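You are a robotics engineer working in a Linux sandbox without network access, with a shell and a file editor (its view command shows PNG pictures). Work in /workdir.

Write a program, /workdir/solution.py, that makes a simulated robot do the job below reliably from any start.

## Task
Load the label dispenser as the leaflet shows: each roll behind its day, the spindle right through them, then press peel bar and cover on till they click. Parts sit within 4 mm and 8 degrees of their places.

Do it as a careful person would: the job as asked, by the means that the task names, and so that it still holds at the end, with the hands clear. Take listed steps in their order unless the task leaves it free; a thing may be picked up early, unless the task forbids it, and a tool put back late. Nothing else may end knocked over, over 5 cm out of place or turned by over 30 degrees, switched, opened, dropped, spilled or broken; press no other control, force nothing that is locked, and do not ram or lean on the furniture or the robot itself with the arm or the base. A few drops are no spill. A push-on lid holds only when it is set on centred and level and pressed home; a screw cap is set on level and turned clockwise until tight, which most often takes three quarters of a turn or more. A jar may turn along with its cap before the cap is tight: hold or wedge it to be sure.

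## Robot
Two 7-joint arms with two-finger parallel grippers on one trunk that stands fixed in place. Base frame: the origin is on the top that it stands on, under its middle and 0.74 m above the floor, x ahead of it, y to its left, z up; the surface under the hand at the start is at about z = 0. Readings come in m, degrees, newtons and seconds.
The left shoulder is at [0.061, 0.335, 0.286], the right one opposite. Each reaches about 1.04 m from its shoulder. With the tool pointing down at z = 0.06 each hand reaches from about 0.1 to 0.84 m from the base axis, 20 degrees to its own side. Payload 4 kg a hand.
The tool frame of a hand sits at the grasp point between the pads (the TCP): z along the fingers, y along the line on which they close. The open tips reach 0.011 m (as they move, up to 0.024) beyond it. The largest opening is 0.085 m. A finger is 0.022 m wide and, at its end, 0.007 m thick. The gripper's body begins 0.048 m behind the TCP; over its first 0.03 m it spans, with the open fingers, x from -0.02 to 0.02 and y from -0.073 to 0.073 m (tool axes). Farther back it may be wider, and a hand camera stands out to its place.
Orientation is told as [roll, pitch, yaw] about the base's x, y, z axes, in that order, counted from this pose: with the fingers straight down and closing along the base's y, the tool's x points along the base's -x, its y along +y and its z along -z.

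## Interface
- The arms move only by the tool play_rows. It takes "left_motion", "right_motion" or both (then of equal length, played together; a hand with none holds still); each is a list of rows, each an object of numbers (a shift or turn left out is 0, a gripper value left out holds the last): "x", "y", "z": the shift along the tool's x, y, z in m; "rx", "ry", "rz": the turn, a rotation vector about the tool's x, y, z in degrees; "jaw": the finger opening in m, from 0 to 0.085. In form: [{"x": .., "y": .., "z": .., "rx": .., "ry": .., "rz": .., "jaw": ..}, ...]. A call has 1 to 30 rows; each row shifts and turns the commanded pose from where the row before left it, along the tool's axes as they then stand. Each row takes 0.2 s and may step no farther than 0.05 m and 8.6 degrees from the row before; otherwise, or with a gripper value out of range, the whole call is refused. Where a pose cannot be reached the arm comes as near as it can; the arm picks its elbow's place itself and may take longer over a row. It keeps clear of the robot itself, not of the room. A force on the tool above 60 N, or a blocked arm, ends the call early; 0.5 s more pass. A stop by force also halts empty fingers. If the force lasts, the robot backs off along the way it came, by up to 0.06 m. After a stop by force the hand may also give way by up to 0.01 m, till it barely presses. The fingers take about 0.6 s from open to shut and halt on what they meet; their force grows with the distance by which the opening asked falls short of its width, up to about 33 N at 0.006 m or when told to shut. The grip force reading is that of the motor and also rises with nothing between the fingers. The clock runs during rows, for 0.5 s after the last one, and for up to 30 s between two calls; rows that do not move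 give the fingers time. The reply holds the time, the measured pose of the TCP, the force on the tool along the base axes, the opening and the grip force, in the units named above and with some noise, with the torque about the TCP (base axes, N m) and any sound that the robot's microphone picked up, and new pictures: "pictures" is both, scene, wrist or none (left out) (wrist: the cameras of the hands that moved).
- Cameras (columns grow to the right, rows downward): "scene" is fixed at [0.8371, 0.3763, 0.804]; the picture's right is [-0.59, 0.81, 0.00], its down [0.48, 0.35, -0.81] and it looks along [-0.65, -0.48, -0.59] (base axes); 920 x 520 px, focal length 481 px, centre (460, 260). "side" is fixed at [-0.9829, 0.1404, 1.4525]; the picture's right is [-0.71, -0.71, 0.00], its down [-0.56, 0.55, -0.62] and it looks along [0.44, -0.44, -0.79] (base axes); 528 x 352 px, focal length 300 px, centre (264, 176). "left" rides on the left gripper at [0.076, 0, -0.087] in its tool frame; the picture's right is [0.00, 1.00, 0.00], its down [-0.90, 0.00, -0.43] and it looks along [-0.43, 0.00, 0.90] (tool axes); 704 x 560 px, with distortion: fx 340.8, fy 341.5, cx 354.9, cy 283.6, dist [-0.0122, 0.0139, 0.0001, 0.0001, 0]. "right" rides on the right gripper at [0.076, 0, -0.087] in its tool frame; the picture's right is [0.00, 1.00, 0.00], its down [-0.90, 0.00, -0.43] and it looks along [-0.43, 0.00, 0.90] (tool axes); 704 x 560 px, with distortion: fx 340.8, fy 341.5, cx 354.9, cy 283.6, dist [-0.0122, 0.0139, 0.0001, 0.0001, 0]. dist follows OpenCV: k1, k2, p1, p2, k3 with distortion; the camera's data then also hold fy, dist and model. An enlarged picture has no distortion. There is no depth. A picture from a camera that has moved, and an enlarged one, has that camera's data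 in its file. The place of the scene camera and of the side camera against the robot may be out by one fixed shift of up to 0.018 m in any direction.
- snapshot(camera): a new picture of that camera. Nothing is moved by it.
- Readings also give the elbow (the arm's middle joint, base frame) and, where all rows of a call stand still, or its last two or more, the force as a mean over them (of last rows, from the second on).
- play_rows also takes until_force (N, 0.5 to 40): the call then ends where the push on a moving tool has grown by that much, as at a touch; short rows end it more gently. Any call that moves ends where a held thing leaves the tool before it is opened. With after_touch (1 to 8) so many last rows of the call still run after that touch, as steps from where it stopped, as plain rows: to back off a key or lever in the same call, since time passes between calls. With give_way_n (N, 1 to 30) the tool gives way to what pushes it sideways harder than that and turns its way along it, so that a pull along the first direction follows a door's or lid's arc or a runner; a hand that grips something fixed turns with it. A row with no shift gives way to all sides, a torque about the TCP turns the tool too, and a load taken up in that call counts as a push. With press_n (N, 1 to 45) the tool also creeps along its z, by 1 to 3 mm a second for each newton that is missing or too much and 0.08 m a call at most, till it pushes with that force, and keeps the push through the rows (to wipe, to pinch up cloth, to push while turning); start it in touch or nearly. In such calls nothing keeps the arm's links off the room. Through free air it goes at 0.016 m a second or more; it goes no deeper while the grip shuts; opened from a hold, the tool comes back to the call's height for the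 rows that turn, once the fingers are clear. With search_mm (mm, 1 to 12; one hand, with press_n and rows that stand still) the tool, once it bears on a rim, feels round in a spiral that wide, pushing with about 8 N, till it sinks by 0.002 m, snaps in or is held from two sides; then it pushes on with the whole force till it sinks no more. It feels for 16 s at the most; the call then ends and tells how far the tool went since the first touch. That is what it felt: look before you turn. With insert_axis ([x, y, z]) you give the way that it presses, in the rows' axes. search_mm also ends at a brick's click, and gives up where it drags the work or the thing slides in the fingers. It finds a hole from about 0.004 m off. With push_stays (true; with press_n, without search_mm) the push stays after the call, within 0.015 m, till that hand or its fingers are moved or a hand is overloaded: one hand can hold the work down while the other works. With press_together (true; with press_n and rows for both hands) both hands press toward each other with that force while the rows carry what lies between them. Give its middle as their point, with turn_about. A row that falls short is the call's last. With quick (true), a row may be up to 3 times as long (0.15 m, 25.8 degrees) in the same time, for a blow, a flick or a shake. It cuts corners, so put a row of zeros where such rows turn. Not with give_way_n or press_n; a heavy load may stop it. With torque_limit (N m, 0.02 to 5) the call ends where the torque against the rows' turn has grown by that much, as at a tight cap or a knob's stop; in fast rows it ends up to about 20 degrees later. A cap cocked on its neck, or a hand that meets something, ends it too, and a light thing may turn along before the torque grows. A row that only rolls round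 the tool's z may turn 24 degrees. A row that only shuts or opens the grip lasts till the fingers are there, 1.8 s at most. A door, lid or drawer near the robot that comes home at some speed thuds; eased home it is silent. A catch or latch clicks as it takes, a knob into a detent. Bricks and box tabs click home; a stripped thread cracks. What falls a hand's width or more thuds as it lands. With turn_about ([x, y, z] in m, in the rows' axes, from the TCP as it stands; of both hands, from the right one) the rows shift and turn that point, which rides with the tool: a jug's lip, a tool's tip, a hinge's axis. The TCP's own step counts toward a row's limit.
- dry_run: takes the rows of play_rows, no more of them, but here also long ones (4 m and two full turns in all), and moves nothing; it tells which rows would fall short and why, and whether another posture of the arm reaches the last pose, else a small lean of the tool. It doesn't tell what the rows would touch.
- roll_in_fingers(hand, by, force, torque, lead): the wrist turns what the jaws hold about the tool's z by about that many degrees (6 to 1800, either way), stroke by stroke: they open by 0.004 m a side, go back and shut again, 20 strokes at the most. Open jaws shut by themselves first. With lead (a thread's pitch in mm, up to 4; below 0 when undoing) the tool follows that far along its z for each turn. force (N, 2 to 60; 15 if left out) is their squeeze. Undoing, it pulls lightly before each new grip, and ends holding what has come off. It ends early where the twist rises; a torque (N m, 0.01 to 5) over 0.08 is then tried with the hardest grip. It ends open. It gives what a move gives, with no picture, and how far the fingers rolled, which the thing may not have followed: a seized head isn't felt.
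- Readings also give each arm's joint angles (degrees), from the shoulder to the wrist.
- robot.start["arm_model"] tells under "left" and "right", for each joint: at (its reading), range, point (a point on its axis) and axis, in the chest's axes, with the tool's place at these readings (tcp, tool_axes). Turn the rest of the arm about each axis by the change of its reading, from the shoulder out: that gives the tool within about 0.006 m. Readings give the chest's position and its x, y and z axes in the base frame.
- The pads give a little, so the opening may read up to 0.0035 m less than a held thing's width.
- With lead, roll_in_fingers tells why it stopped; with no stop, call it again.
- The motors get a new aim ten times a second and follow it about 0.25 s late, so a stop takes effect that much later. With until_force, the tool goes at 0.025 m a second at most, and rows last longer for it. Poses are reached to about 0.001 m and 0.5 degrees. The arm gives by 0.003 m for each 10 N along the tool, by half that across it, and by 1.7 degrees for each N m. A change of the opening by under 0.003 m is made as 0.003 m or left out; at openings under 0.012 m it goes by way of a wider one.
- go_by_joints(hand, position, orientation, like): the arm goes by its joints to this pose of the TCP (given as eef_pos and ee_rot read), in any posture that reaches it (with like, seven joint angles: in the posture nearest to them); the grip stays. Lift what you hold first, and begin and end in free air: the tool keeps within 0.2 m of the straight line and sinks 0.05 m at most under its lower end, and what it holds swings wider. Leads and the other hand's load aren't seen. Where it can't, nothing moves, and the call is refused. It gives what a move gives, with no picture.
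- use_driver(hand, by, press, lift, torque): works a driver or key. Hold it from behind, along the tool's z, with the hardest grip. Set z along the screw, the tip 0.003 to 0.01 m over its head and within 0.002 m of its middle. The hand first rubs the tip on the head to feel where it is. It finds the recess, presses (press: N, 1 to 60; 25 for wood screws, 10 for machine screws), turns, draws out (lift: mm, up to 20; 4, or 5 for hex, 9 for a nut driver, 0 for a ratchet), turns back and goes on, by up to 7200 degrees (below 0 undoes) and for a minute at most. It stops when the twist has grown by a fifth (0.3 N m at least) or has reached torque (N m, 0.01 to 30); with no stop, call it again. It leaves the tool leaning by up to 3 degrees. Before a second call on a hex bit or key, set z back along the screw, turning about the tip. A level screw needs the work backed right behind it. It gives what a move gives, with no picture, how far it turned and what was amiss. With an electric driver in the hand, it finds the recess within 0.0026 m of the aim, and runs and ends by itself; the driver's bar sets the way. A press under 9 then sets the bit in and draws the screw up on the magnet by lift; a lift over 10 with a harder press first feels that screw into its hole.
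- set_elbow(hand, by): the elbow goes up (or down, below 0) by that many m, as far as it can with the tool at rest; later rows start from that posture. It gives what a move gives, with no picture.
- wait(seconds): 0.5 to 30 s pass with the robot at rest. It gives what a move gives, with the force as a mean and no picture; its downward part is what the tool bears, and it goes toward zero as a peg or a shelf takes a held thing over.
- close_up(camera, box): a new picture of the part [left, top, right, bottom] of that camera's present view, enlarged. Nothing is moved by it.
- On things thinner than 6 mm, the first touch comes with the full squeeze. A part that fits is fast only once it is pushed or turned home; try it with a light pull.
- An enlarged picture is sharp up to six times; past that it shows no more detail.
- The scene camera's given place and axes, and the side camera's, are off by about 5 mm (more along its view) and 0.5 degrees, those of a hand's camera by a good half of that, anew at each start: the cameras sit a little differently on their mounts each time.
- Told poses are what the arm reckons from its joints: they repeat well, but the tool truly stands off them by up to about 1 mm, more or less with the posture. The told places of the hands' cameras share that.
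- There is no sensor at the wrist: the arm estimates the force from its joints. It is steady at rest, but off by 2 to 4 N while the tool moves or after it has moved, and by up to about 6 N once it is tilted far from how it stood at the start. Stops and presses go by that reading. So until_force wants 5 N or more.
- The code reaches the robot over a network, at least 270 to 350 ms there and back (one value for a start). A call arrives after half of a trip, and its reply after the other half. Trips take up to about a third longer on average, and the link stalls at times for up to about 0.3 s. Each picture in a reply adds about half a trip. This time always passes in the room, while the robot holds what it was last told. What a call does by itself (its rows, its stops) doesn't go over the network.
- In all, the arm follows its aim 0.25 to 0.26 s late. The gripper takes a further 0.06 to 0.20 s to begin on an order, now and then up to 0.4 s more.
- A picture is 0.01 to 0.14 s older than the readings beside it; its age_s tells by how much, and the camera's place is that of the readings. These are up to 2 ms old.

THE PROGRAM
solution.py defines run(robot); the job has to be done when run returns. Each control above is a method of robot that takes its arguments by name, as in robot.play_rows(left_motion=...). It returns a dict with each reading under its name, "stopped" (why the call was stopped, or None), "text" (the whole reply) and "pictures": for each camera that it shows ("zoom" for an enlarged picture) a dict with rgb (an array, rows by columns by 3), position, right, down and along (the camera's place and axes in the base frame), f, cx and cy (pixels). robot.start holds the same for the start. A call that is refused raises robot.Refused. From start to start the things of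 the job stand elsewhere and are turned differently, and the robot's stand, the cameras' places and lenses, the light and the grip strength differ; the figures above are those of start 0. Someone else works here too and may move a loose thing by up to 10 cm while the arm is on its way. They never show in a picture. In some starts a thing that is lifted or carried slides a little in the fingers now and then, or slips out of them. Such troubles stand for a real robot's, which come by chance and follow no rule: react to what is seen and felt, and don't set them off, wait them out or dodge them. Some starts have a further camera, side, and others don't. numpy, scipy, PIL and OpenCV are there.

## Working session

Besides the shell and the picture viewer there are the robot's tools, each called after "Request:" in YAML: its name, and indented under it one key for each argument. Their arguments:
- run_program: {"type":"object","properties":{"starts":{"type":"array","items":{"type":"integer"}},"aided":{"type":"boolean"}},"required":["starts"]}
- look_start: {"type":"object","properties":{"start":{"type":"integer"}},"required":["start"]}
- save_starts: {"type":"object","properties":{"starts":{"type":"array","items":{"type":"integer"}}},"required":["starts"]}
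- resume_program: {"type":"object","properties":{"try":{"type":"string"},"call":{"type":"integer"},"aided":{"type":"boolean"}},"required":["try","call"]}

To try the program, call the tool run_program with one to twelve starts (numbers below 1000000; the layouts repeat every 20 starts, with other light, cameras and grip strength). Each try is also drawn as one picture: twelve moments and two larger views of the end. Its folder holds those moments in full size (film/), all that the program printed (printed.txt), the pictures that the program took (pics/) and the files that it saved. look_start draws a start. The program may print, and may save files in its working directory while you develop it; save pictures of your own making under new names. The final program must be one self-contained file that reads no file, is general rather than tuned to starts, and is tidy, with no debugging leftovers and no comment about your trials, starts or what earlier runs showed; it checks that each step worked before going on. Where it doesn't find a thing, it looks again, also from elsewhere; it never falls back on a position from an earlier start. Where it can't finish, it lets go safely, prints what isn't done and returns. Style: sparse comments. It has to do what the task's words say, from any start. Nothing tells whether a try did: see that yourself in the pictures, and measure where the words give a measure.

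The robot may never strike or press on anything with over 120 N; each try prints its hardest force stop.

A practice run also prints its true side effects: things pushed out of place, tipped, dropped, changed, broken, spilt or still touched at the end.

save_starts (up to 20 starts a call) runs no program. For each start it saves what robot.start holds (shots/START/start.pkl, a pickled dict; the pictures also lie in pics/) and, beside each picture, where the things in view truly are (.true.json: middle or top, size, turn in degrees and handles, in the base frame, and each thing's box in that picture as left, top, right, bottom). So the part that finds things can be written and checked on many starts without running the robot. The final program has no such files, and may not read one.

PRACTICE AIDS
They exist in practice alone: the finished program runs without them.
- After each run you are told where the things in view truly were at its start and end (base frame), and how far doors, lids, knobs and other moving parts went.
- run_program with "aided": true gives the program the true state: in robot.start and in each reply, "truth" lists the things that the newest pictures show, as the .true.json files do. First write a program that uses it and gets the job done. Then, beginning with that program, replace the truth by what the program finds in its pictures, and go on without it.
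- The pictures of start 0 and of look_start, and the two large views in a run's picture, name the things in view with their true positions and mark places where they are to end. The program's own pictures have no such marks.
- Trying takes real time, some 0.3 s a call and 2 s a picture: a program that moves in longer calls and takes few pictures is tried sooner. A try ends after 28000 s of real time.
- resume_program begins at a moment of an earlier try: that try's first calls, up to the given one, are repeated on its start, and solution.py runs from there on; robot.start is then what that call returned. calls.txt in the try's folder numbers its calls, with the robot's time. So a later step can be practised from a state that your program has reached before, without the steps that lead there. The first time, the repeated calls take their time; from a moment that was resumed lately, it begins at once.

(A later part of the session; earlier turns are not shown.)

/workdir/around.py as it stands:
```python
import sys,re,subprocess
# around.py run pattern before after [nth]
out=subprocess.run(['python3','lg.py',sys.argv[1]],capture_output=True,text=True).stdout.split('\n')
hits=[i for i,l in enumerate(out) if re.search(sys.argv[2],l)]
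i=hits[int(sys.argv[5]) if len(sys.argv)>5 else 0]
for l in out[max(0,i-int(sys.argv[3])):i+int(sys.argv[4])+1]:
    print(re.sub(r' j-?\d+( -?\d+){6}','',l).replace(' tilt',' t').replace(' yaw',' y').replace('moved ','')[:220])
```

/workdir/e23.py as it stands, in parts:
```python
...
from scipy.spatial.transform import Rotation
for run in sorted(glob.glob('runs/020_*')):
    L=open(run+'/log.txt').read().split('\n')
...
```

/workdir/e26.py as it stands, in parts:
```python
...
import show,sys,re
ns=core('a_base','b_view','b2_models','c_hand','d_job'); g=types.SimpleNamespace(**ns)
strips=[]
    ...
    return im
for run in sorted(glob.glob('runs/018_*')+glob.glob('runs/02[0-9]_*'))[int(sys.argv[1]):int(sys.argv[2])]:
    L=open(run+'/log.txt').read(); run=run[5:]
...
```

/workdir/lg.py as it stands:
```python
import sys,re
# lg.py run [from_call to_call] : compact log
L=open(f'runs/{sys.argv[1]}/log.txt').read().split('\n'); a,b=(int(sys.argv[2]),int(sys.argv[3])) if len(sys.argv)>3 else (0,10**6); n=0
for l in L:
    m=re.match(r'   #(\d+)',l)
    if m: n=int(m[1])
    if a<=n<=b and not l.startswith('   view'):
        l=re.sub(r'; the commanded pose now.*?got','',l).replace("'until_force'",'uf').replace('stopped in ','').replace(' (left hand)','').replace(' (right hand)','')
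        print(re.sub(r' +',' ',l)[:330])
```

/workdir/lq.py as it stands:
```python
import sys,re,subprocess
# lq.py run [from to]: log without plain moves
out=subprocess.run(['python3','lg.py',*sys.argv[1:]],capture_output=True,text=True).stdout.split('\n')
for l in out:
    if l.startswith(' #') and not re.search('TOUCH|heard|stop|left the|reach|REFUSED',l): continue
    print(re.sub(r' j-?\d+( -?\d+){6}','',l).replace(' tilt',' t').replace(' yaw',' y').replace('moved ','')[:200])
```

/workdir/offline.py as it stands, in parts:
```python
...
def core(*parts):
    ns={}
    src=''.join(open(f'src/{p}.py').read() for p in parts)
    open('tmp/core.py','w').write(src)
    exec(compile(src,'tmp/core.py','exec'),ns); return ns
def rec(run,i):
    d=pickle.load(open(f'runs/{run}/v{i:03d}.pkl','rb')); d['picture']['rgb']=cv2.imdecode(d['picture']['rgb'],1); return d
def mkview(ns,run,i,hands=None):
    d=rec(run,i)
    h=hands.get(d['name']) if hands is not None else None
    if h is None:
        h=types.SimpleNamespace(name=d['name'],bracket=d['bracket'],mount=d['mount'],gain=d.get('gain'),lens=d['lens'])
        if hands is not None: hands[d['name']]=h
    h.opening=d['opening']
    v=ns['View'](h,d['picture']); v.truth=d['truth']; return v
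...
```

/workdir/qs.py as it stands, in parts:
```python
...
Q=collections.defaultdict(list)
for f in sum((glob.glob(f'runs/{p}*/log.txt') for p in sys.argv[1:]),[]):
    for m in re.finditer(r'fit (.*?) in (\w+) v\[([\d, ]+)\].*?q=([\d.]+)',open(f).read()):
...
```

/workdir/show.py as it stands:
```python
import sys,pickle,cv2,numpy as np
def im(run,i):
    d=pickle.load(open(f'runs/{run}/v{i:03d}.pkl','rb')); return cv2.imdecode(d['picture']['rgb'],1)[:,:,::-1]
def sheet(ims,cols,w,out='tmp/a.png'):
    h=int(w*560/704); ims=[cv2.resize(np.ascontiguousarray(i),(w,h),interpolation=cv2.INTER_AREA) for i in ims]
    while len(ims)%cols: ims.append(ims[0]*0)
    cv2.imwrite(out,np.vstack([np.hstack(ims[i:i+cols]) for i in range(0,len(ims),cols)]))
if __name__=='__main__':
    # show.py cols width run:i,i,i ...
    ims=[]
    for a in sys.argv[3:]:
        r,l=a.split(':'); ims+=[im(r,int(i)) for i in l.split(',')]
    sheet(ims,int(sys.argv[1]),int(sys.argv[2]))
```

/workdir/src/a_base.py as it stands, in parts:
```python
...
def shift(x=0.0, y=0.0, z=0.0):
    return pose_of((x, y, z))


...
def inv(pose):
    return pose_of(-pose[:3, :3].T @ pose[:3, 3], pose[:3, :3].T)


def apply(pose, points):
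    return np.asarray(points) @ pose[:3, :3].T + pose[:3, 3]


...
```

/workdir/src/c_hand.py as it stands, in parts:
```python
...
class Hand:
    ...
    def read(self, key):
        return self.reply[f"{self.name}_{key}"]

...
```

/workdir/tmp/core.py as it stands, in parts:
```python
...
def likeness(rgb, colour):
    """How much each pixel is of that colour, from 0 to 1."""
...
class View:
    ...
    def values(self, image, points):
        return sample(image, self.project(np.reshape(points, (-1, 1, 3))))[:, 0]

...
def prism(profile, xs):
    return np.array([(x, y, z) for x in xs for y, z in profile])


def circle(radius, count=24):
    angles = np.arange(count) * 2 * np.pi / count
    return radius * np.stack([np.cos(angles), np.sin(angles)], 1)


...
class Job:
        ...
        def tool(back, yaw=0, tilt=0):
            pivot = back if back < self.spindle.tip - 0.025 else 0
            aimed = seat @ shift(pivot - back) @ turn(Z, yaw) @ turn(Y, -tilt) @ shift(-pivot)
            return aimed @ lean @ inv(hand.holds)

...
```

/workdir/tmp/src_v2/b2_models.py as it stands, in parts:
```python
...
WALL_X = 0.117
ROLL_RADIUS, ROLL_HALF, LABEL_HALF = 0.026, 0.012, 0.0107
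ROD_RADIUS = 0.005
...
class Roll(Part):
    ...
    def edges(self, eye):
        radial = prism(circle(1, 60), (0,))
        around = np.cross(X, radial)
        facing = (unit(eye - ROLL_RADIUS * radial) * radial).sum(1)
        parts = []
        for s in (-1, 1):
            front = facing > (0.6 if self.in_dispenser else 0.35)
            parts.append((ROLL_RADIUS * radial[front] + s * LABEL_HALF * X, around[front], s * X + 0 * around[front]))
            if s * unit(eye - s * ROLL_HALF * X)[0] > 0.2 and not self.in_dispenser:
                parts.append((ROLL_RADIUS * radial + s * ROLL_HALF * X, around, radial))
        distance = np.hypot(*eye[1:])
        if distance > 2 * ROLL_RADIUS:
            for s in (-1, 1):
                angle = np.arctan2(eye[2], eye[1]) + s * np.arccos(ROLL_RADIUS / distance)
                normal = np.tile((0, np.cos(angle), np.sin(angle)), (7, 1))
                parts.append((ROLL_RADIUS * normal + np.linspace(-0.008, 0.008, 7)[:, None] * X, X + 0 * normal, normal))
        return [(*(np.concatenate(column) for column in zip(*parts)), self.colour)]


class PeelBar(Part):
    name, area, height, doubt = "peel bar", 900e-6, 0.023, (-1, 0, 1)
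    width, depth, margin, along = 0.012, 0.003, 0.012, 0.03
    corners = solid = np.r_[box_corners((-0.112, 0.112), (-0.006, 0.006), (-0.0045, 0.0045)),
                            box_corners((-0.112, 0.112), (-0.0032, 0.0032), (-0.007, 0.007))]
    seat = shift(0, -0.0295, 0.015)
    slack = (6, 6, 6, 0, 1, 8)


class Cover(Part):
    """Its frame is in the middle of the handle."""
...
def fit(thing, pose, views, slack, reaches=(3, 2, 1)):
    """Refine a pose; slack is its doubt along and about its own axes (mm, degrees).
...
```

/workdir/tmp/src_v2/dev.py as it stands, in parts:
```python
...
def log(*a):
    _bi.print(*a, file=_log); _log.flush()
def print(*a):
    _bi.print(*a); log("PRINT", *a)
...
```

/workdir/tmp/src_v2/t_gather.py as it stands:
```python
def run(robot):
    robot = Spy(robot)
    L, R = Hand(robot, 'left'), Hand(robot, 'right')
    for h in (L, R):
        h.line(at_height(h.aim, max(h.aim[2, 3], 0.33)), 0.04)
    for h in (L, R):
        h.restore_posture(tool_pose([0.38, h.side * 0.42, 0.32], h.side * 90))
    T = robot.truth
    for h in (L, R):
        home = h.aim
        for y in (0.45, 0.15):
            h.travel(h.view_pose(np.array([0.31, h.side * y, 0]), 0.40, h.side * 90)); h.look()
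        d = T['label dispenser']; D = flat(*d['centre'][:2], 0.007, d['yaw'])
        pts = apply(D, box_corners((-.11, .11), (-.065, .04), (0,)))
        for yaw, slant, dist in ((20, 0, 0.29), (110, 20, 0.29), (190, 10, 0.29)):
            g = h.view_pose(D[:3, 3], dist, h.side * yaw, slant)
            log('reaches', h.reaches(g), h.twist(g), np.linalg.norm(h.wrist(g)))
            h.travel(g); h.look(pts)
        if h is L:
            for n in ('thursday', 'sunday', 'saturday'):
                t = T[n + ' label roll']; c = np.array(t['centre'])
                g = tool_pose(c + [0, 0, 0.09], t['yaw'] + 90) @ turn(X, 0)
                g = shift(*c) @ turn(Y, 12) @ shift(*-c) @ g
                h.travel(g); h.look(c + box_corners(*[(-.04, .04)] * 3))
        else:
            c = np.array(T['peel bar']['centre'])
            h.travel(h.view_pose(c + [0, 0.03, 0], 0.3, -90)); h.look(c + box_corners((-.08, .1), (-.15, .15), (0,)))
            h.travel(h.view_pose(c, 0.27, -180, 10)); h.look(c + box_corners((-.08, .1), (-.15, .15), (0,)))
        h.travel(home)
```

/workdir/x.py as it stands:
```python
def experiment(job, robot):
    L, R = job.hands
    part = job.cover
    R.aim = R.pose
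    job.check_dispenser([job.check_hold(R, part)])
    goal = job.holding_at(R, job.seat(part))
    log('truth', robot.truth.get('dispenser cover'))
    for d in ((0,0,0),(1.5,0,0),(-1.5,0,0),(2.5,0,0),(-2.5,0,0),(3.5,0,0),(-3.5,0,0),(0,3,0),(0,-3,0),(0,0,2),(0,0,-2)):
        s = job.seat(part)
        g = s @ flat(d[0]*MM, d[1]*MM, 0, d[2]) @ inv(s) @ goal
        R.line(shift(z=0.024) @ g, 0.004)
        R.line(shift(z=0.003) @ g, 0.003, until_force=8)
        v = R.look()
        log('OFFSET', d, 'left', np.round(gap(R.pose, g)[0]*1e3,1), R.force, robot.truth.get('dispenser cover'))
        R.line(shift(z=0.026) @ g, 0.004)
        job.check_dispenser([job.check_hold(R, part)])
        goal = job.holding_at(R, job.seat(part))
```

View /workdir/tmp/a.png

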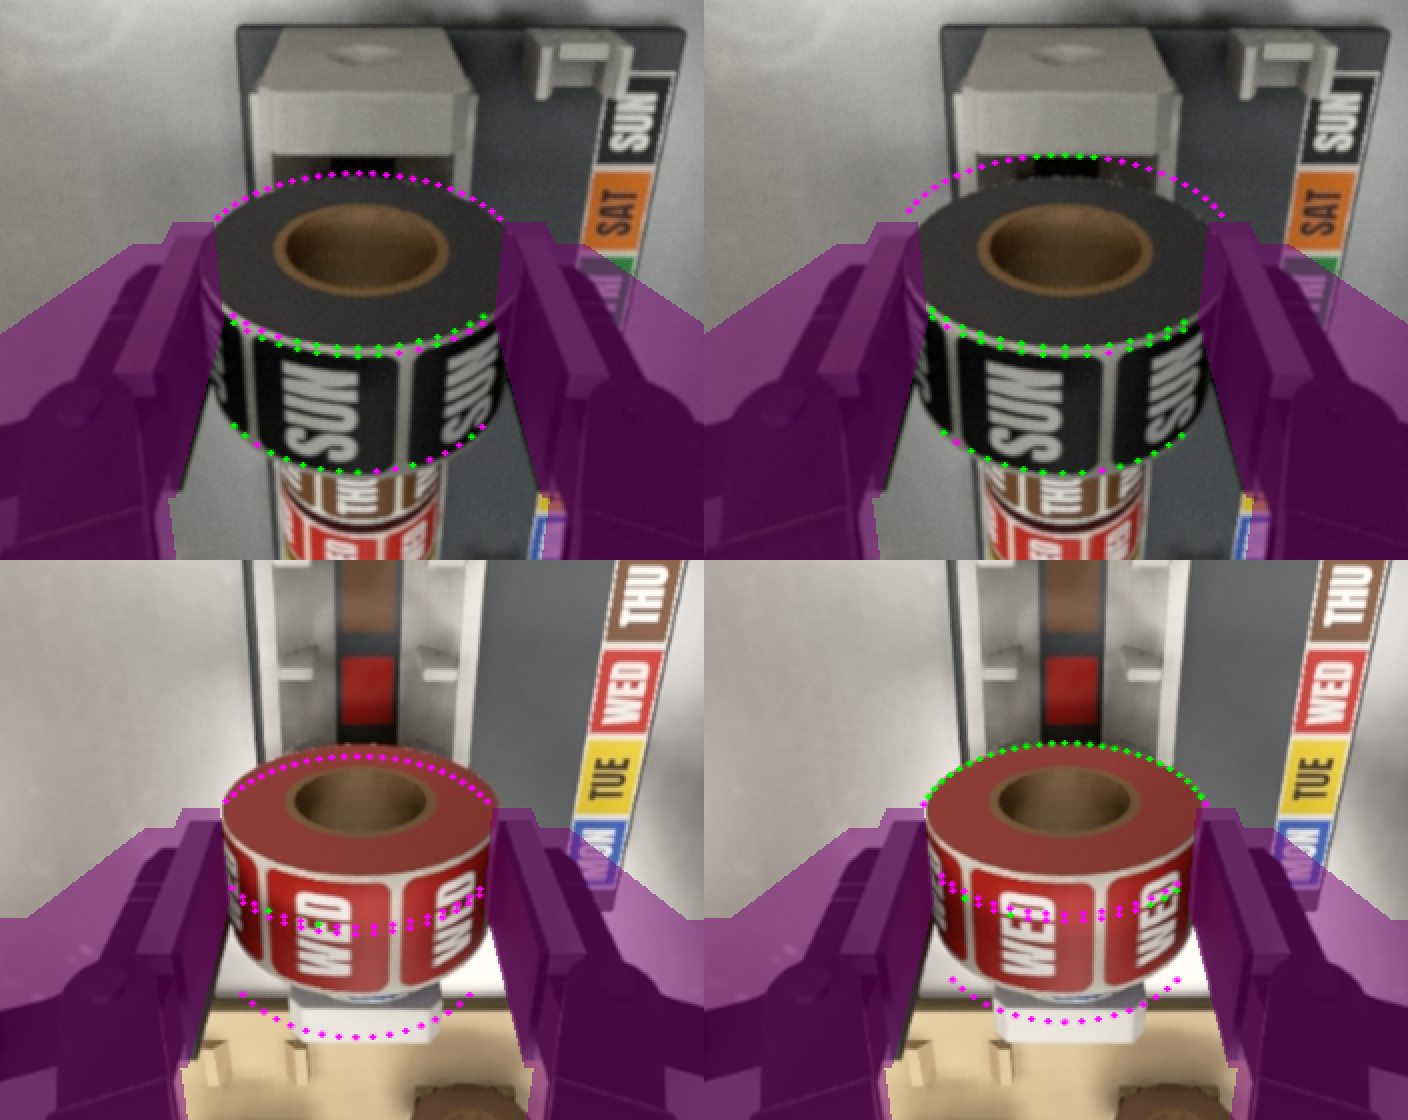

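```bash
cd /workdir && python3 - <<'EOF'
p='src/b2_models.py'; s=open(p).read()
s=s.replace('ROLL_RADIUS, ROLL_HALF, LABEL_HALF = 0.026, 0.012, 0.0107','ROLL_RADIUS, CORE_RADIUS, ROLL_HALF, LABEL_HALF = 0.026, 0.0135, 0.012, 0.0107')
s=s.replace('''                parts.append((ROLL_RADIUS * radial + s * ROLL_HALF * X, around, radial))
''','''                parts.append((ROLL_RADIUS * radial + s * ROLL_HALF * X, around, radial))
                parts.append((CORE_RADIUS * radial[::3] + s * ROLL_HALF * X, around[::3], -radial[::3]))
''')
open(p,'w').write(s)
EOF
cat > e27.py <<'EOF'
from offline import *
import sys,re
ns=core('a_base','b_view','b2_models','c_hand','d_job'); g=types.SimpleNamespace(**ns)
np.set_printoptions(suppress=True,precision=1)
names={'peel bar':'peel bar','cover':'dispenser cover'}
res={}
for run in sorted(glob.glob('runs/018_*')+glob.glob('runs/020_*')):
    L=open(run+'/log.txt').read(); run=run[5:]
    for n,i in sorted(set(re.findall(r'fit ([\w ]+) in check_hold v\[(\d+)\]',L)),key=lambda a:int(a[1])):
        i=int(i); d=rec(run,i); v=mkview(ns,run,i)
        part=g.PeelBar() if n=='peel bar' else g.Cover() if n=='cover' else g.Roll([x[0] for x in g.DAYS].index(n.split()[0]))
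        holds=d['state']['hands'][d['name']]['holds']; guess=v.tool@holds
        t=v.truth[names.get(n) or n.split()[0].lower()+' label roll']
        p0,q0=g.fit(part,guess,[v],(1,1,1,0,.2,.5),(1.5,1))
        tries=[g.fit(part,v.tool@g.shift(z=s)@holds,[v],(4,1,3,0,4,1),(4,3,2,1)) for s in (0,.004,.008,.012)]
        p1,q1=max(tries,key=lambda f:f[1])
        c=lambda p:(g.apply(p,(0,0,-0.0105 if n=='cover' else 0))-t['centre'])*1e3
        res.setdefault(n,[]).append((q0,q1,*c(p0)))
        if q0<0.8 or abs(c(p0)).max()>2.2: print(run,i,n,'tight %.2f'%q0,c(p0),'loose %.2f'%q1,c(p1),'tilt %.1f'%np.degrees(np.arcsin(p1[2,0])),t['tilt'])
for n,r in res.items(): r=np.array(r); print(n,len(r),np.round(np.median(r,0),2).tolist())
EOF
time python3 e27.py
```

```text
018_start3 20 Monday roll tight 0.77 [-0.4  0.6  0.7] loose 0.76 [-0.4  0.6  0.6] tilt 0.4 90
018_start3 26 Tuesday roll tight 0.77 [-0.4  0.4  0.6] loose 0.76 [-0.5  0.5  0.5] tilt 0.3 89
018_start3 32 Wednesday roll tight 0.74 [0.  1.2 0.8] loose 0.73 [-0.   1.2  0.8] tilt -0.2 90
018_start3 38 Thursday roll tight 0.73 [0.3 0.8 0.5] loose 0.71 [0.2 0.8 0.6] tilt -0.3 90
018_start3 44 Friday roll tight 0.71 [0.  1.6 0.6] loose 0.71 [-0.   1.7  0.5] tilt -0.3 90
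018_start3 50 Saturday roll tight 0.77 [0.5 0.7 0.9] loose 0.77 [0.4 0.7 0.8] tilt -0.4 90
018_start3 56 Sunday roll tight 0.60 [ 0.4  1.1 -0.1] loose 0.60 [ 0.4  1.  -0.1] tilt -0.3 90
018_start4 20 Monday roll tight 0.71 [-0.9  0.1  0.5] loose 0.76 [-1.   0.1  0.4] tilt 0.9 89
018_start4 26 Tuesday roll tight 0.77 [-1.4  0.3  0.9] loose 0.77 [-1.4  0.3  0.9] tilt 0.0 90
018_start4 32 Wednesday roll tight 0.69 [-1.3  0.6  0.7] loose 0.70 [-1.3  0.7  0.6] tilt -0.1 90
018_start4 38 Thursday roll tight 0.74 [-1.1  0.2  0.5] loose 0.74 [-1.1  0.1  0.5] tilt -0.5 90
018_start4 44 Friday roll tight 0.73 [-0.7 -0.5  0.6] loose 0.74 [-0.7 -0.5  0.6] tilt 0.2 90
018_start4 50 Saturday roll tight 0.74 [-1.9 -0.4  0.1] loose 0.77 [-1.9 -0.4  0.1] tilt 0.3 90
018_start4 56 Sunday roll tight 0.57 [-1.8  0.7 -0.1] loose 0.62 [-1.9  0.2  0.2] tilt 0.5 89
018_start4 79 cover tight 0.70 [-0.8 -0.  -0.4] loose 0.87 [-0.6 -2.1 -2.9] tilt 3.6 1
020_start0 20 Monday roll tight 0.71 [ 0.9 -0.   0.6] loose 0.73 [0.9 0.  0.5] tilt 0.4 89
020_start0 26 Tuesday roll tight 0.76 [ 0.9 -0.9  0.9] loose 0.74 [ 0.9 -0.8  0.9] tilt 0.0 90
020_start0 32 Wednesday roll tight 0.35 [ 1.2 -1.1  0.2] loose 0.72 [ 1.4 -0.6  0.5] tilt 2.4 87
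020_start0 38 Thursday roll tight 0.75 [ 0.5 -1.1  0.9] loose 0.73 [ 0.4 -1.1  0.9] tilt -0.0 90
020_start0 44 Friday roll tight 0.75 [ 0.8 -0.2  0.3] loose 0.73 [ 0.8 -0.2  0.3] tilt -0.1 90
020_start0 50 Saturday roll tight 0.75 [ 0.6 -0.3  0.6] loose 0.75 [ 0.6 -0.4  0.7] tilt 0.4 89
020_start0 56 Saturday roll tight 0.79 [ 1.4 -0.6  0.2] loose 0.76 [ 1.4 -0.6  0.2] tilt -0.3 90
020_start0 62 Sunday roll tight 0.61 [ 0.3 -0.   0. ] loose 0.67 [0.8 0.  0.4] tilt -1.5 91
020_start1 20 Monday roll tight 0.76 [ 1.1  0.1 -0.2] loose 0.76 [ 1.1  0.1 -0.2] tilt 0.5 89
020_start1 26 Tuesday roll tight 0.76 [0.4 0.2 0.1] loose 0.76 [0.4 0.2 0.1] tilt 0.2 90
020_start1 32 Wednesday roll tight 0.70 [0.8 0.4 0.5] loose 0.70 [0.8 0.4 0.5] tilt 0.2 90
020_start1 38 Thursday roll tight 0.73 [ 1.1 -0.4  0.6] loose 0.73 [ 1.  -0.4  0.6] tilt 0.5 89
020_start1 44 Friday roll tight 0.72 [ 0.6 -0.2 -0.3] loose 0.72 [ 0.6 -0.2 -0.2] tilt -0.2 90
020_start1 50 Saturday roll tight 0.80 [ 0.2 -0.1  0.2] loose 0.80 [ 0.2 -0.1  0.2] tilt 0.1 90
020_start1 56 Sunday roll tight 0.54 [ 0.3 -0.3  0.5] loose 0.54 [ 0.4  0.6 -0.1] tilt -0.8 91
020_start1 62 Sunday roll tight 0.62 [ 1.3 -0.4  0.3] loose 0.62 [ 1.3 -0.4  0.3] tilt -0.3 90
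020_start1 85 cover tight 0.77 [0.8 2.2 1.5] loose 0.80 [ 0.3 -1.8 -3.3] tilt 6.8 1
020_start10 25 Monday roll tight 0.74 [0.  0.9 0.2] loose 0.74 [0.  0.9 0.2] tilt 0.0 90
020_start10 31 Tuesday roll tight 0.78 [0.3 0.7 0.7] loose 0.78 [0.3 0.7 0.7] tilt 0.1 90
020_start10 37 Wednesday roll tight 0.73 [-0.5  0.5 -0.1] loose 0.73 [-0.5  0.5 -0.1] tilt -0.1 90
020_start10 43 Thursday roll tight 0.72 [0.1 0.8 0.4] loose 0.69 [0.1 0.8 0.5] tilt -0.2 90
020_start10 49 Friday roll tight 0.75 [ 0.1  0.8 -0.5] loose 0.75 [ 0.2  0.8 -0.3] tilt -0.9 91
020_start10 55 Saturday roll tight 0.77 [-0.2  0.8  0.5] loose 0.74 [-0.2  0.8  0.5] tilt 0.1 90
020_start10 61 Sunday roll tight 0.61 [ 0.5 -0.3  1.3] loose 0.63 [ 0.6 -0.4  1.3] tilt 0.4 90
020_start11 24 Monday roll tight 0.72 [ 0.8  1.  -0.1] loose 0.72 [ 0.8  1.  -0. ] tilt -0.1 90
020_start11 30 Tuesday roll tight 0.79 [0.1 0.7 0.4] loose 0.79 [0.1 0.7 0.3] tilt 0.3 90
020_start11 36 Wednesday roll tight 0.00 [1.2 0.3 8.1] loose 0.77 [ 0.   0.8 -0. ] tilt -4.7 95
020_start11 42 Wednesday roll tight 0.70 [0.3 0.6 0.4] loose 0.69 [0.3 0.6 0.4] tilt 0.3 89
020_start11 48 Thursday roll tight 0.69 [0.7 0.4 0.8] loose 0.69 [0.7 0.3 0.9] tilt 0.2 89
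020_start11 54 Friday roll tight 0.26 [ 0.5  2.6 -3.4] loose 0.68 [0.  0.4 0.8] tilt -0.8 91
020_start11 60 Saturday roll tight 0.74 [1.  0.6 0.2] loose 0.76 [0.9 0.7 0.2] tilt 0.2 90
020_start11 66 Sunday roll tight 0.65 [0.7 1.  0.6] loose 0.65 [0.7 1.  0.6] tilt -0.4 90
020_start11 95 cover tight 0.00 [-0.6  0.4  5.1] loose 0.87 [-0.4 -0.8 -2.2] tilt 2.6 1
020_start2 20 Monday roll tight 0.71 [0.1 0.7 0.9] loose 0.71 [0.1 0.7 0.9] tilt 0.2 90
020_start2 26 Tuesday roll tight 0.75 [0.8 0.9 0.1] loose 0.75 [0.8 0.9 0.1] tilt -0.2 90
020_start2 32 Wednesday roll tight 0.73 [0.8 0.8 0.1] loose 0.73 [0.8 0.8 0.1] tilt 0.4 89
020_start2 38 Thursday roll tight 0.71 [0.7 0.1 0.7] loose 0.72 [0.8 0.  0.9] tilt -0.5 90
020_start2 44 Friday roll tight 0.72 [-0.   0.1  0.4] loose 0.71 [ 0.1 -0.   0.7] tilt -0.6 91
020_start2 50 Saturday roll tight 0.70 [0.8 0.7 0.7] loose 0.70 [0.8 0.7 0.7] tilt 0.1 90
020_start2 56 Sunday roll tight 0.68 [-0.1  1.  -0.1] loose 0.67 [-0.   1.  -0.1] tilt -0.1 90
020_start2 75 peel bar tight 0.77 [  0.  -11.3  -0.9] loose 0.75 [  0.1 -11.7  -2. ] tilt -1.7 1
020_start2 87 cover tight 0.30 [1.  2.  2.3] loose 0.83 [ 0.8  0.6 -0.9] tilt 2.2 1
020_start5 24 Monday roll tight 0.69 [-1.5 -0.1  0.9] loose 0.71 [-1.5 -0.   0.8] tilt -0.2 90
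020_start5 30 Tuesday roll tight 0.74 [-1.1 -0.3  1.2] loose 0.74 [-1.1 -0.3  1.1] tilt 0.2 90
020_start5 36 Wednesday roll tight 0.74 [-0.8 -0.6  1. ] loose 0.71 [-0.8 -0.6  1. ] tilt 0.1 90
020_start5 42 Thursday roll tight 0.71 [-1.2 -0.5  0.9] loose 0.73 [-1.2 -0.5  0.8] tilt 0.2 89
020_start5 48 Friday roll tight 0.71 [-1.2 -0.1  0.7] loose 0.71 [-1.2 -0.1  0.6] tilt 0.3 90
020_start5 54 Saturday roll tight 0.72 [-1.1 -0.5  0.7] loose 0.72 [-1.1 -0.4  0.7] tilt -0.2 90
020_start5 60 Sunday roll tight 0.69 [-1.  -0.8  0.8] loose 0.69 [-1.  -0.7  0.7] tilt -0.2 90
020_start6 20 Monday roll tight 0.73 [ 0.1  0.7 -0.4] loose 0.72 [ 0.1  0.7 -0.3] tilt -0.2 90
020_start6 26 Tuesday roll tight 0.77 [-0.1  0.1  0.5] loose 0.78 [-0.1  0.1  0.5] tilt 0.3 90
020_start6 32 Wednesday roll tight 0.70 [-0.3  0.8 -0.1] loose 0.69 [-0.3  0.8 -0. ] tilt 0.1 90
020_start6 38 Thursday roll tight 0.69 [-0.7  0.4  0.3] loose 0.69 [-0.8  0.4  0.4] tilt -0.1 90
020_start6 44 Friday roll tight 0.73 [-0.4  0.8  0.2] loose 0.73 [-0.4  0.9  0.2] tilt 0.1 90
020_start6 50 Saturday roll tight 0.77 [-0.2  0.1  0.3] loose 0.77 [-0.2  0.1  0.3] tilt 0.1 90
020_start6 56 Sunday roll tight 0.66 [0.1 0.1 0.4] loose 0.67 [0.1 0.1 0.3] tilt 0.1 90
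020_start6 93 cover tight 0.60 [-0.5  1.  -0.5] loose 0.77 [-0.5  0.3 -1.6] tilt 4.3 0
020_start7 20 Monday roll tight 0.70 [-0.2  0.6  0. ] loose 0.71 [-0.2  0.6  0.1] tilt -0.1 90
020_start7 26 Tuesday roll tight 0.77 [0.6 0.4 0.5] loose 0.76 [0.6 0.4 0.5] tilt 0.1 90
020_start7 32 Wednesday roll tight 0.71 [-0.1  0.3  0.6] loose 0.71 [-0.1  0.3  0.6] tilt -0.0 90
020_start7 38 Thursday roll tight 0.72 [-0.1 -0.2  0.9] loose 0.72 [-0.1 -0.3  1.1] tilt -0.1 90
020_start7 44 Friday roll tight 0.72 [0.4 0.8 1. ] loose 0.71 [0.3 0.8 0.9] tilt 0.5 89
020_start7 50 Saturday roll tight 0.76 [-0.2  0.   0.6] loose 0.76 [-0.2  0.1  0.5] tilt 0.3 89
020_start7 56 Sunday roll tight 0.69 [0.  0.6 0.7] loose 0.68 [0.  0.7 0.8] tilt -0.1 90
020_start7 79 cover tight 0.63 [-1.7  1.7  1.1] loose 0.73 [-1.2 -2.3 -3.7] tilt 7.0 1
020_start8 20 Monday roll tight 0.74 [-0.6  0.8  0.6] loose 0.77 [-0.7  0.8  0.6] tilt 0.4 90
020_start8 26 Tuesday roll tight 0.51 [-0.3  1.1 -0.3] loose 0.78 [-0.6  0.9  0.2] tilt 0.5 89
020_start8 32 Wednesday roll tight 0.71 [0.2 1.2 0.9] loose 0.73 [0.2 1.3 0.8] tilt 0.7 89
020_start8 38 Thursday roll tight 0.72 [-0.2  1.4  0.1] loose 0.73 [-0.3  1.4  0.2] tilt -0.4 90
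020_start8 44 Friday roll tight 0.60 [ 0.  2. -2.] loose 0.72 [-0.1  0.4  0.8] tilt -2.1 92
020_start8 50 Saturday roll tight 0.76 [-0.7  1.2  1. ] loose 0.77 [-0.7  1.2  1. ] tilt -0.0 90
020_start8 56 Saturday roll tight 0.79 [-0.4  1.2  0.5] loose 0.78 [-0.4  1.   0.7] tilt -0.8 91
020_start8 63 Sunday roll tight 0.57 [0.5 0.7 0.5] loose 0.61 [0.5 0.7 0.5] tilt 0.0 90
020_start9 20 Monday roll tight 0.72 [ 1.3 -0.1 -0.1] loose 0.74 [ 1.3 -0.1 -0. ] tilt -0.2 90
020_start9 26 Tuesday roll tight 0.78 [ 1.7 -1.2  0. ] loose 0.77 [ 1.6 -1.1 -0.2] tilt 0.6 89
020_start9 32 Wednesday roll tight 0.70 [ 0.8 -0.2  0.6] loose 0.68 [ 0.8 -0.2  0.6] tilt 0.2 89
020_start9 38 Thursday roll tight 0.74 [ 1.5 -0.7  0.3] loose 0.74 [ 1.5 -0.7  0.4] tilt 0.2 89
020_start9 44 Friday roll tight 0.53 [ 0.7 -0.5  0.3] loose 0.73 [ 0.9 -0.6  0.6] tilt 0.1 90
020_start9 50 Saturday roll tight 0.71 [ 0.5 -0.   0.3] loose 0.72 [ 0.8 -0.4  0.9] tilt 0.1 90
020_start9 56 Sunday roll tight 0.63 [ 0.8 -0.4  0.2] loose 0.62 [ 0.8 -0.3  0. ] tilt 0.6 89
Monday roll 12 [0.72, 0.74, 0.08, 0.64, 0.36]
Tuesday roll 12 [0.77, 0.76, 0.2, 0.36, 0.47]
Wednesday roll 13 [0.7, 0.71, 0.21, 0.49, 0.61]
Thursday roll 12 [0.72, 0.72, 0.18, 0.14, 0.56]
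Friday roll 12 [0.72, 0.72, 0.06, 0.45, 0.3]
Saturday roll 14 [0.76, 0.76, 0.01, 0.05, 0.46]
Sunday roll 13 [0.62, 0.63, 0.33, 0.1, 0.36]
peel bar 13 [0.9, 0.94, -0.24, 0.42, -0.81]
cover 10 [0.73, 0.87, -0.54, 1.02, 0.43]
real	0m12.745s
user	0m12.658s
sys	0m0.164s
```

```bash
cd /workdir && cat > e28.py <<'EOF'
from offline import *
import sys,re
ns=core('a_base','b_view','b2_models','c_hand','d_job'); g=types.SimpleNamespace(**ns)
np.set_printoptions(suppress=True,precision=2)
for run,i,day in (('020_start1',56,6),('020_start1',50,5),('020_start1',38,3),('020_start6',20,0),('020_start6',26,1),('020_start6',32,2),('020_start6',44,4)):
    v=mkview(ns,run,i); d=rec(run,i); r=g.Roll(day)
    pose,q=g.fit(r,v.tool@d['state']['hands']['left']['holds'],[v],(1,1,1,0,.2,.5),(1.5,1))
    s=np.sign(g.apply(g.inv(pose),v.eye)[0]); rad=g.prism(g.circle(1,12),(0,)); rs=np.arange(.009,.017,.0001)
    out=[]
    for u in rad:
        c=v.values(v.image,g.apply(pose,rs[:,None]*u+s*.012*g.X)); sl=np.linalg.norm(c[2:]-c[:-2],axis=1); k=np.where(rs[1:-1]>.0125)[0]
        out.append(rs[1:-1][k][sl[k].argmax()]*1e3)
    c=v.values(v.image,g.apply(pose,np.array([[s*.012,.0128,0],[s*.012,.019,0]])))
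    print(day,np.array(out),c.ravel(),g.likeness(c[None],r.colour))
EOF
python3 e28.py
```

```text
6 [12.6 12.6 12.6 14.5 14.6 14.7 14.2 13.6 13.3 13.2 13.4 14.1] [0.37 0.29 0.19 0.2  0.19 0.2 ] [[0. 1.]]
5 [12.6 12.6 12.6 12.7 12.6 12.6 12.6 14.1 14.1 13.7 14.4 14.3] [0.37 0.29 0.18 0.57 0.36 0.17] [[0. 1.]]
3 [12.6 12.6 12.6 12.9 12.6 12.6 12.6 14.5 12.6 13.9 12.6 12.6] [0.39 0.3  0.2  0.39 0.31 0.25] [[0.46 1.  ]]
0 [12.6 12.6 14.3 14.3 14.2 12.6 14.5 14.1 13.  14.9 12.9 12.6] [0.34 0.26 0.17 0.2  0.29 0.47] [[0. 1.]]
1 [12.6 12.6 14.4 14.4 12.6 12.6 12.7 14.2 14.3 13.9 14.4 14.3] [0.41 0.32 0.21 0.6  0.52 0.19] [[0. 1.]]
2 [12.7 12.6 12.6 14.6 12.6 12.6 12.6 12.7 12.9 12.7 12.6 12.6] [0.37 0.29 0.19 0.49 0.22 0.2 ] [[0. 1.]]
4 [12.6 12.6 12.6 14.4 12.6 12.6 12.8 14.8 14.8 15.1 14.1 12.6] [0.31 0.24 0.15 0.18 0.33 0.2 ] [[0. 1.]]
```

```bash
cd /workdir && sed -i 's/= 0.026, 0.0135, 0.012, 0.0107/= 0.026, 0.0143, 0.012, 0.0107/' src/b2_models.py && sed -i 's/if q0<0.8 or abs(c(p0)).max()>2.2:/if q1<0.7 or abs(c(p1)).max()>2.2:/' e27.py && python3 e27.py
```

```text
018_start4 79 cover tight 0.70 [-0.8 -0.  -0.4] loose 0.87 [-0.6 -2.1 -2.9] tilt 3.6 1
020_start1 85 cover tight 0.77 [0.8 2.2 1.5] loose 0.80 [ 0.3 -1.8 -3.3] tilt 6.8 1
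020_start11 95 cover tight 0.00 [-0.6  0.4  5.1] loose 0.87 [-0.4 -0.8 -2.2] tilt 2.6 1
020_start2 75 peel bar tight 0.77 [  0.  -11.3  -0.9] loose 0.75 [  0.1 -11.7  -2. ] tilt -1.7 1
020_start7 79 cover tight 0.63 [-1.7  1.7  1.1] loose 0.73 [-1.2 -2.3 -3.7] tilt 7.0 1
Monday roll 12 [0.93, 0.93, 0.07, 0.67, 0.31]
Tuesday roll 12 [0.94, 0.94, 0.18, 0.45, 0.37]
Wednesday roll 13 [0.92, 0.93, 0.2, 0.49, 0.62]
Thursday roll 12 [0.93, 0.93, 0.15, 0.15, 0.57]
Friday roll 12 [0.93, 0.94, 0.1, 0.48, 0.32]
Saturday roll 14 [0.93, 0.93, -0.03, 0.2, 0.41]
Sunday roll 13 [0.85, 0.85, 0.33, 0.47, 0.12]
peel bar 13 [0.9, 0.94, -0.24, 0.42, -0.81]
cover 10 [0.73, 0.87, -0.54, 1.02, 0.43]
```

```bash
cd /workdir && python3 show.py 3 520 020_start9:72,73,74,75,76,77 020_start0:103,104,105 && python3 around.py 020_start9 "left the tool" 6 16 | cut -c1-170
```

```text
fit peel bar in grasp v[71]: [ 338.2 -263.5 21.5] y -87.62 t 0.08 q=1.00 [-1.4 -0.2 1.5 0. -0.1 0. ]
 #256 t=475 r [ 336.2 -233.7 43.1] [0.1, -0.1, -88.0] {uf: 7} F[3.9, 1.4, -0.3] w24.8 
fit peel bar in grasp v[72]: [ 338.3 -263.4 21.4] y -87.61 t 0.09 q=1.00 [-0.1 0.1 -0.1 -0. -0. 0. ]
 #258 t=477 r [ 336.4 -233.6 43.5] [0.1, -0.1, -88.0] F[3.9, 1.5, -0.1] w11.9 
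 #259 t=479 r [ 336.6 -233.6 55.9] [0.2, -0.1, -88.0] F[2.5, -1.4, 0.3] w11.9 
 #260 t=480 r [ 336.1 -233.5 100.1] [0.2, -0.1, -88.0] F[1.5, 0.4, -1.2] w11.9 
 #261 t=482 r [ 288. -102.8 98.7] [0.3, -0.5, -88.8] F[2.2, -0.5, -0.4] w0.0 row 8: the held thing left the tool
PRINT peel bar: it slipped out of the fingers
 #262 t=484 r [ 287.8 -102.5 98.6] [0.2, -0.5, -88.8] F[2.3, -0.6, 0.2] w0.0 
 #263 t=485 r [ 288.3 -102.8 140.6] [0.3, -0.5, -88.7] F[2.7, -0.1, 0.6] w0.0 
 #264 t=487 r [235.5 14.3 166.8] [-0.1, 20.3, -89.9] F[0.9, 0.1, -1.5] w85.1 
fit dispenser in see_dispenser v[73]: [256.1 30.3 7.9] y -89.72 t 0.00 q=0.89 [-0.4 0.4 -0.1 0. 0. 0.1]
 #266 t=490 r [ 366.2 -161.2 168.3] [-30.2, 21.3, -102.6] F[3.1, -0.4, -1.8] w85.1 
fit peel bar in inspect v[74]: [ 288.7 -132.7 20. ] y -88.41 t 0.49 q=0.00 [0. 0. 0. 0. 0. 0.]
 #268 t=493 r [ 347.5 -189.5 208.8] [-6.4, 21.8, -92.8] F[2.8, -0.2, -1.3] w85.1 
fit peel bar in inspect v[74, 75]: [ 328.4 -170.4 33.7] y -96.81 t -4.36 q=0.31 [ 0.1 -2.9 -7.3 0. 6.1 -2.6]
 #270 t=496 r [315.4 -72.9 260.8] [-6.4, 4.6, -90.9] F[2.9, -0.8, -0.4] w85.1 
 #272 t=499 r [ 400.9 -189.1 178.1] [-31.0, 23.4, -102.7] F[3.5, 0.0, -1.0] w85.1 
fit peel bar in inspect v[77]: [ 333.4 -153.8 36.9] y -94.93 t 1.32 q=0.71 [-3.5 9.6 5.8 0. -2.1 -2.8]
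 #274 t=502 r [ 348. -173.1 204.6] [-5.9, 21.6, -92.3] F[3.1, -1.1, -1.3] w85.1 
fit peel bar in inspect v[77, 78]: [ 329.2 -159.6 30. ] y -96.54 t -1.45 q=0.40 [ 6. -3.6 -7.1 0. 2.8 -1.6]
 #276 t=504 r [327.8 -92.6 260.8] [-6.6, 5.1, -90.9] F[3.2, 0.0, 0.1] w85.1 
 #278 t=507 r [ 401.2 -190.8 177.5] [-30.8, 23.6, -102.6] F[1.5, -1.2, 1.0] w85.1 
```

View /workdir/tmp/a.png

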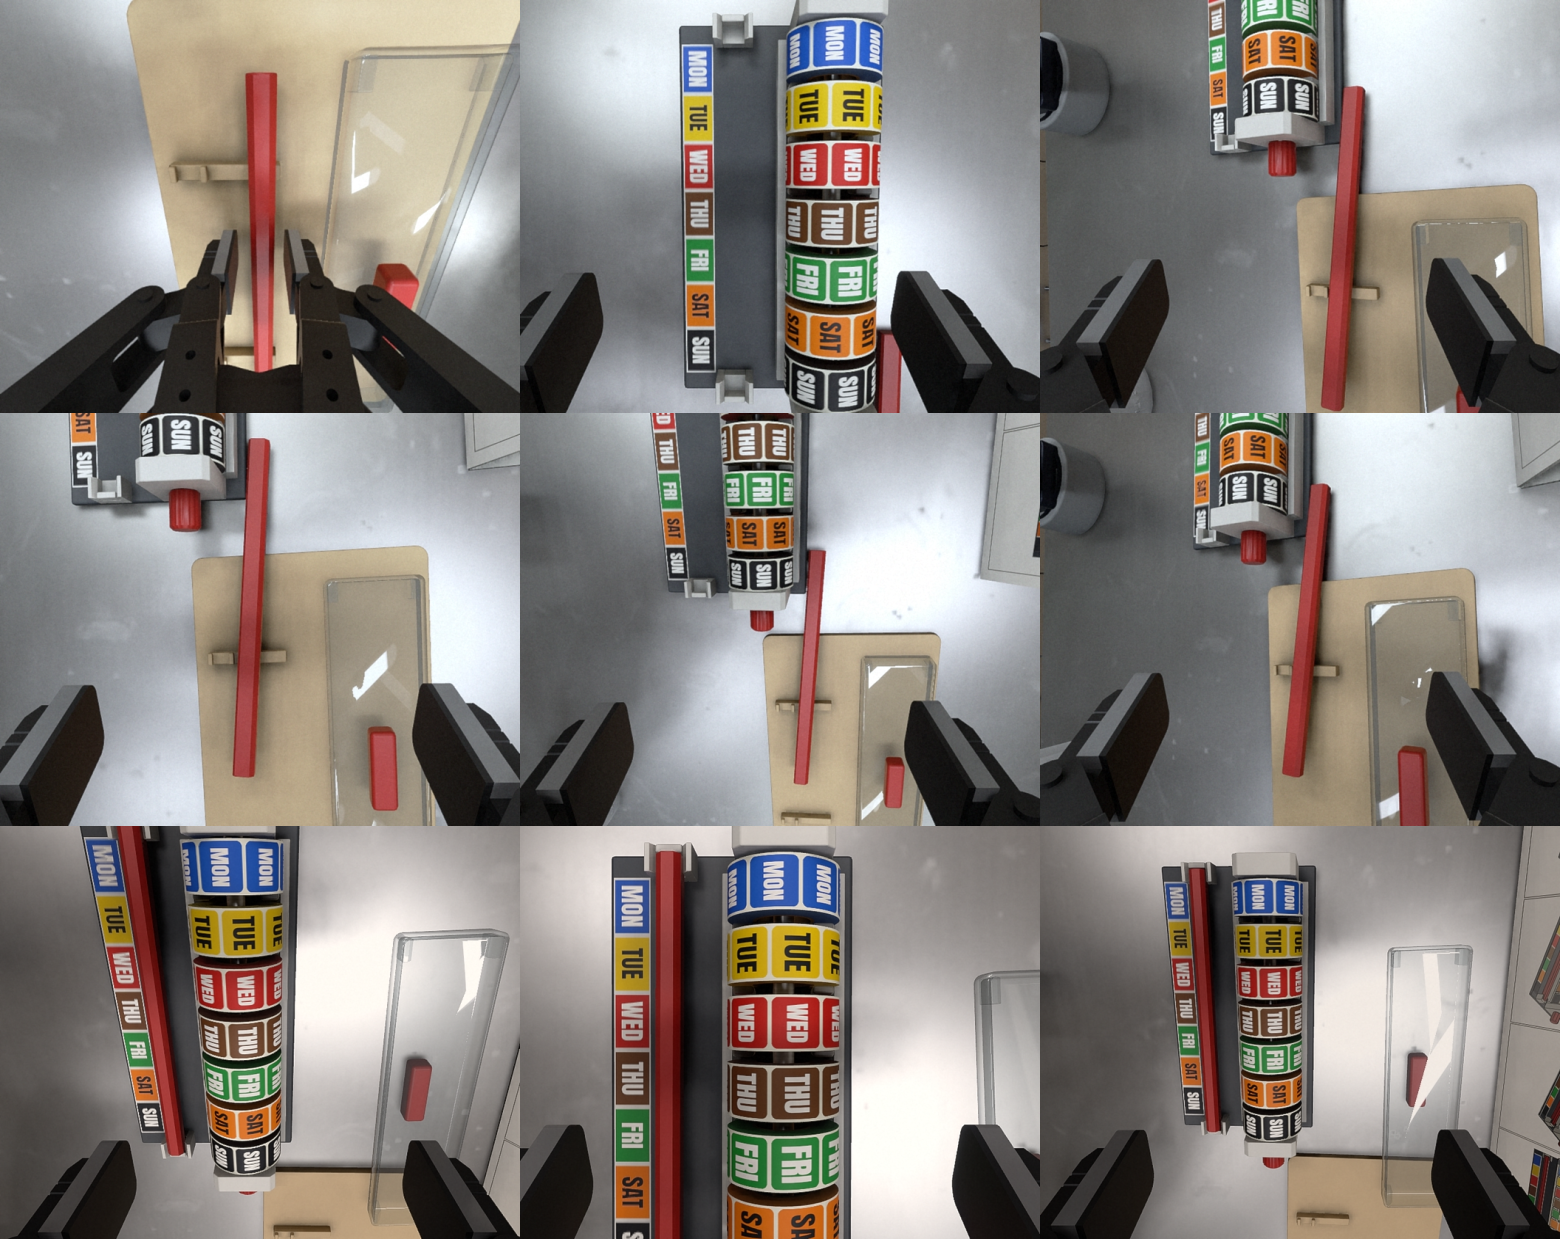

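```bash
cd /workdir && python3 - <<'EOF'
from offline import *
last=None
for i in range(1,95):
    try: d=rec('020_start2',i)
    except FileNotFoundError: break
    t=d['truth'].get('peel bar')
    s=(t['centre'],t['yaw']) if t else None
    if s!=last: print(i,d['call'],s)
    last=s
EOF
python3 lq.py 020_start2 200 330 | cut -c1-150 | grep -v "fit disp"
```

```text
1 6 ([0.349, -0.172, 0.023], -91.0)
65 229 ([0.35, -0.172, 0.023], -91.0)
75 275 ([0.232, 0.132, 0.052], -91.0)
76 294 ([0.23, 0.134, 0.024], -90.0)
81 309 ([0.228, 0.121, 0.054], -90.0)
82 320 ([0.228, 0.121, 0.023], -90.0)
 #201 t=415 l [284.4 31.5 46.8] [0.7, 0.4, 90.0] {uf: 6} F[-3.4, 0.0, 1.7] w52.0 row 12: TOUCH
fit Sunday roll in sits v[57]: [285.9 31. 36.7] y -89.90 t 0.24 q=0.74 [-0.1 2.3 1.3 -0. -0.2 0.5]
fit Monday roll in sits v[58]: [284.9 212.2 34.4] y -90.22 t -0.18 q=0.70 [-1.2 0.1 -1. 0. 0.2 0.2]
fit Tuesday roll in sits v[58]: [284.6 180.7 36.4] y -90.28 t -0.23 q=0.82 [ 0.2 -0. 1.1 0. 0.2 0.1]
fit Wednesday roll in sits v[58]: [284.5 150.4 35.9] y -90.28 t -0.64 q=0.77 [0.5 0.1 0.5 0. 0.6 0.1]
fit Thursday roll in sits v[58]: [282.6 120.9 36.1] y -89.18 t -1.04 q=0.70 [ 0. -1.5 0.7 -0. 1. 1.2]
fit Friday roll in sits v[58]: [284.2 91.8 36.3] y -90.34 t -0.71 q=0.78 [-0.8 0.2 0.9 0. 0.7 0.1]
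fit Saturday roll in sits v[58]: [283.8 60.7 35.2] y -89.99 t -0.23 q=0.80 [ 0.3 0.1 -0.2 -0. 0.2 0.4]
fit Sunday roll in sits v[58]: [285.8 31.1 36.7] y -89.88 t 0.19 q=0.74 [-0.1 2.3 1.3 0. -0.2 0.5]
fit spindle in inspect v[61]: [ 310.3 -293.2 13.2] y 88.68 t 0.72 q=0.93 [-2.3 3.4 -3.1 -0. -0.2 -0.5]
fit spindle in inspect v[61, 62]: [ 314. -289.9 19.5] y 89.53 t -0.76 q=0.85 [ 3.4 -3.6 6.2 0. 1.5 0.8]
fit spindle in grasp v[63]: [ 314.3 -289.4 18.7] y 87.80 t 0.01 q=0.79 [ 0.6 -0.4 -0.8 0. -0. -1.7]
fit spindle in grasp v[64]: [ 314.1 -289.7 18.3] y 89.13 t 0.02 q=0.87 [-0.3 0.2 -0.4 0. -0. 1.3]
fit spindle in line_up v[65, 66]: [ 280.1 -262.3 36.8] y 88.28 t -4.13 q=0.87 [ 0.1 1.9 3.1 -0. 3.9 -1.3]
fit spindle in line_up v[67, 68]: [ 282.9 -261.5 33.8] y 89.26 t -0.35 q=0.85 [ 0.8 0.3 0.2 -0. 0.2 -0.1]
 #252 t=505 r [285.9 -16. 46.8] [-4.9, 3.2, -90.6] {uf: 7} F[-1.8, -0.3, 5.0] w19.1 row 4: TOUCH
fit spindle in knob_gap v[70]: [284.7 -7.3 34.7] y 89.62 t -0.00 q=0.79 [-0.8 -0.1 -0.1 0. 0. 0. ]
fit peel bar in inspect v[71]: [ 347.1 -221.3 2.2] y -91.03 t 0.24 q=0.00 [ 6.1 -1.3 -2.3 0. -0.1 -0.1]
fit peel bar in inspect v[71, 72]: [ 350.7 -183.6 19.7] y -91.15 t 0.17 q=0.82 [-1.2 -2.5 -4.4 0. -0.3 0.1]
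fit peel bar in grasp v[73]: [ 350.6 -183.6 19.9] y -91.13 t -0.02 q=0.77 [-0. -0.1 0.1 0. 0. 0. ]
fit peel bar in grasp v[74]: [ 350.7 -183.6 20.6] y -91.11 t -0.04 q=0.87 [-0. 0.1 0.8 0. 0. 0. ]
fit peel bar in check_hold v[75]: [232.1 120.7 50.8] y -91.17 t -1.44 q=0.73 [ 0. -0.1 0.6 -0. 1.1 -0.5]
 #280 t=551 r [230.9 153.2 40. ] [0.3, -0.2, -90.4] {uf: 30} F[-1.7, -0.2, 1.0] w12.0 row 11: TOUCH
 #282 t=558 r [230.7 153.5 39.5] [0.4, -0.6, -90.4] {uf: 40} F[-0.8, -0.1, -0.4] w12.0 row 19: TOUCH
 #289 t=575 r [229. 121. 54.7] [0.2, 0.2, -90.4] {uf: 40} F[-1.7, 0.1, 3.2] w0.0 row 19: TOUCH
PRINT peel bar: it does not click
fit peel bar in inspect v[77]: [235.4 125.8 27.9] y -88.44 t -0.91 q=0.64 [-3.9 6.7 5.5 -0. 0.9 1.9]
fit peel bar in inspect v[77, 78]: [231.1 135.1 20.6] y -90.36 t -4.54 q=0.83 [ 1.5 -1.9 -3.3 -0. 3.8 -2.1]
fit peel bar in grasp v[79]: [230.7 135. 22.6] y -90.25 t -4.56 q=0.98 [-0. -0.4 2. -0. 0. 0.1]
fit peel bar in grasp v[80]: [230.9 134.9 23. ] y -90.27 t -4.56 q=1.00 [ 0.1 0.3 0.4 0. -0. -0. ]
fit peel bar in check_hold v[81]: [228.5 122. 53.1] y -90.38 t -0.39 q=0.98 [-0.5 -0.1 -0.1 0. 0.9 -0.2]
 #313 t=610 r [229.1 153.5 45.4] [-0.5, -2.9, -90.2] {uf: 8} F[-1.9, -2.5, 0.7] w12.0 row 3: TOUCH
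 #314 t=614 r [229.1 152.8 41.5] [-0.5, -2.6, -90.3] {uf: 30} F[-0.6, -2.0, 3.4] w12.0 heard: snap | row 13: TOUCH
fit peel bar in sits v[82]: [228.6 121. 22.5] y -90.47 t -1.31 q=0.97 [ 1. -0.3 -0.5 0. 1.3 -0.1]
fit cover in inspect v[83]: [ 418.1 -172.6 35.1] y -91.16 t -0.06 q=1.00 [-1.4 -0. 0.8 0. -0.3 -0.1]
fit cover in inspect v[83, 84]: [ 418.1 -173.7 33. ] y -91.22 t 1.57 q=1.00 [ 1.1 -0. -2.1 0. -1.6 -0.1]
fit cover in grasp v[85]: [ 417.9 -172.7 35. ] y -91.19 t 0.02 q=0.97 [-1.1 -0.2 2. -0. -0. 0. ]
fit cover in grasp v[86]: [ 417.8 -172.6 35.5] y -91.14 t 0.05 q=0.90 [-0. -0.1 0.4 -0. -0. 0. ]
```

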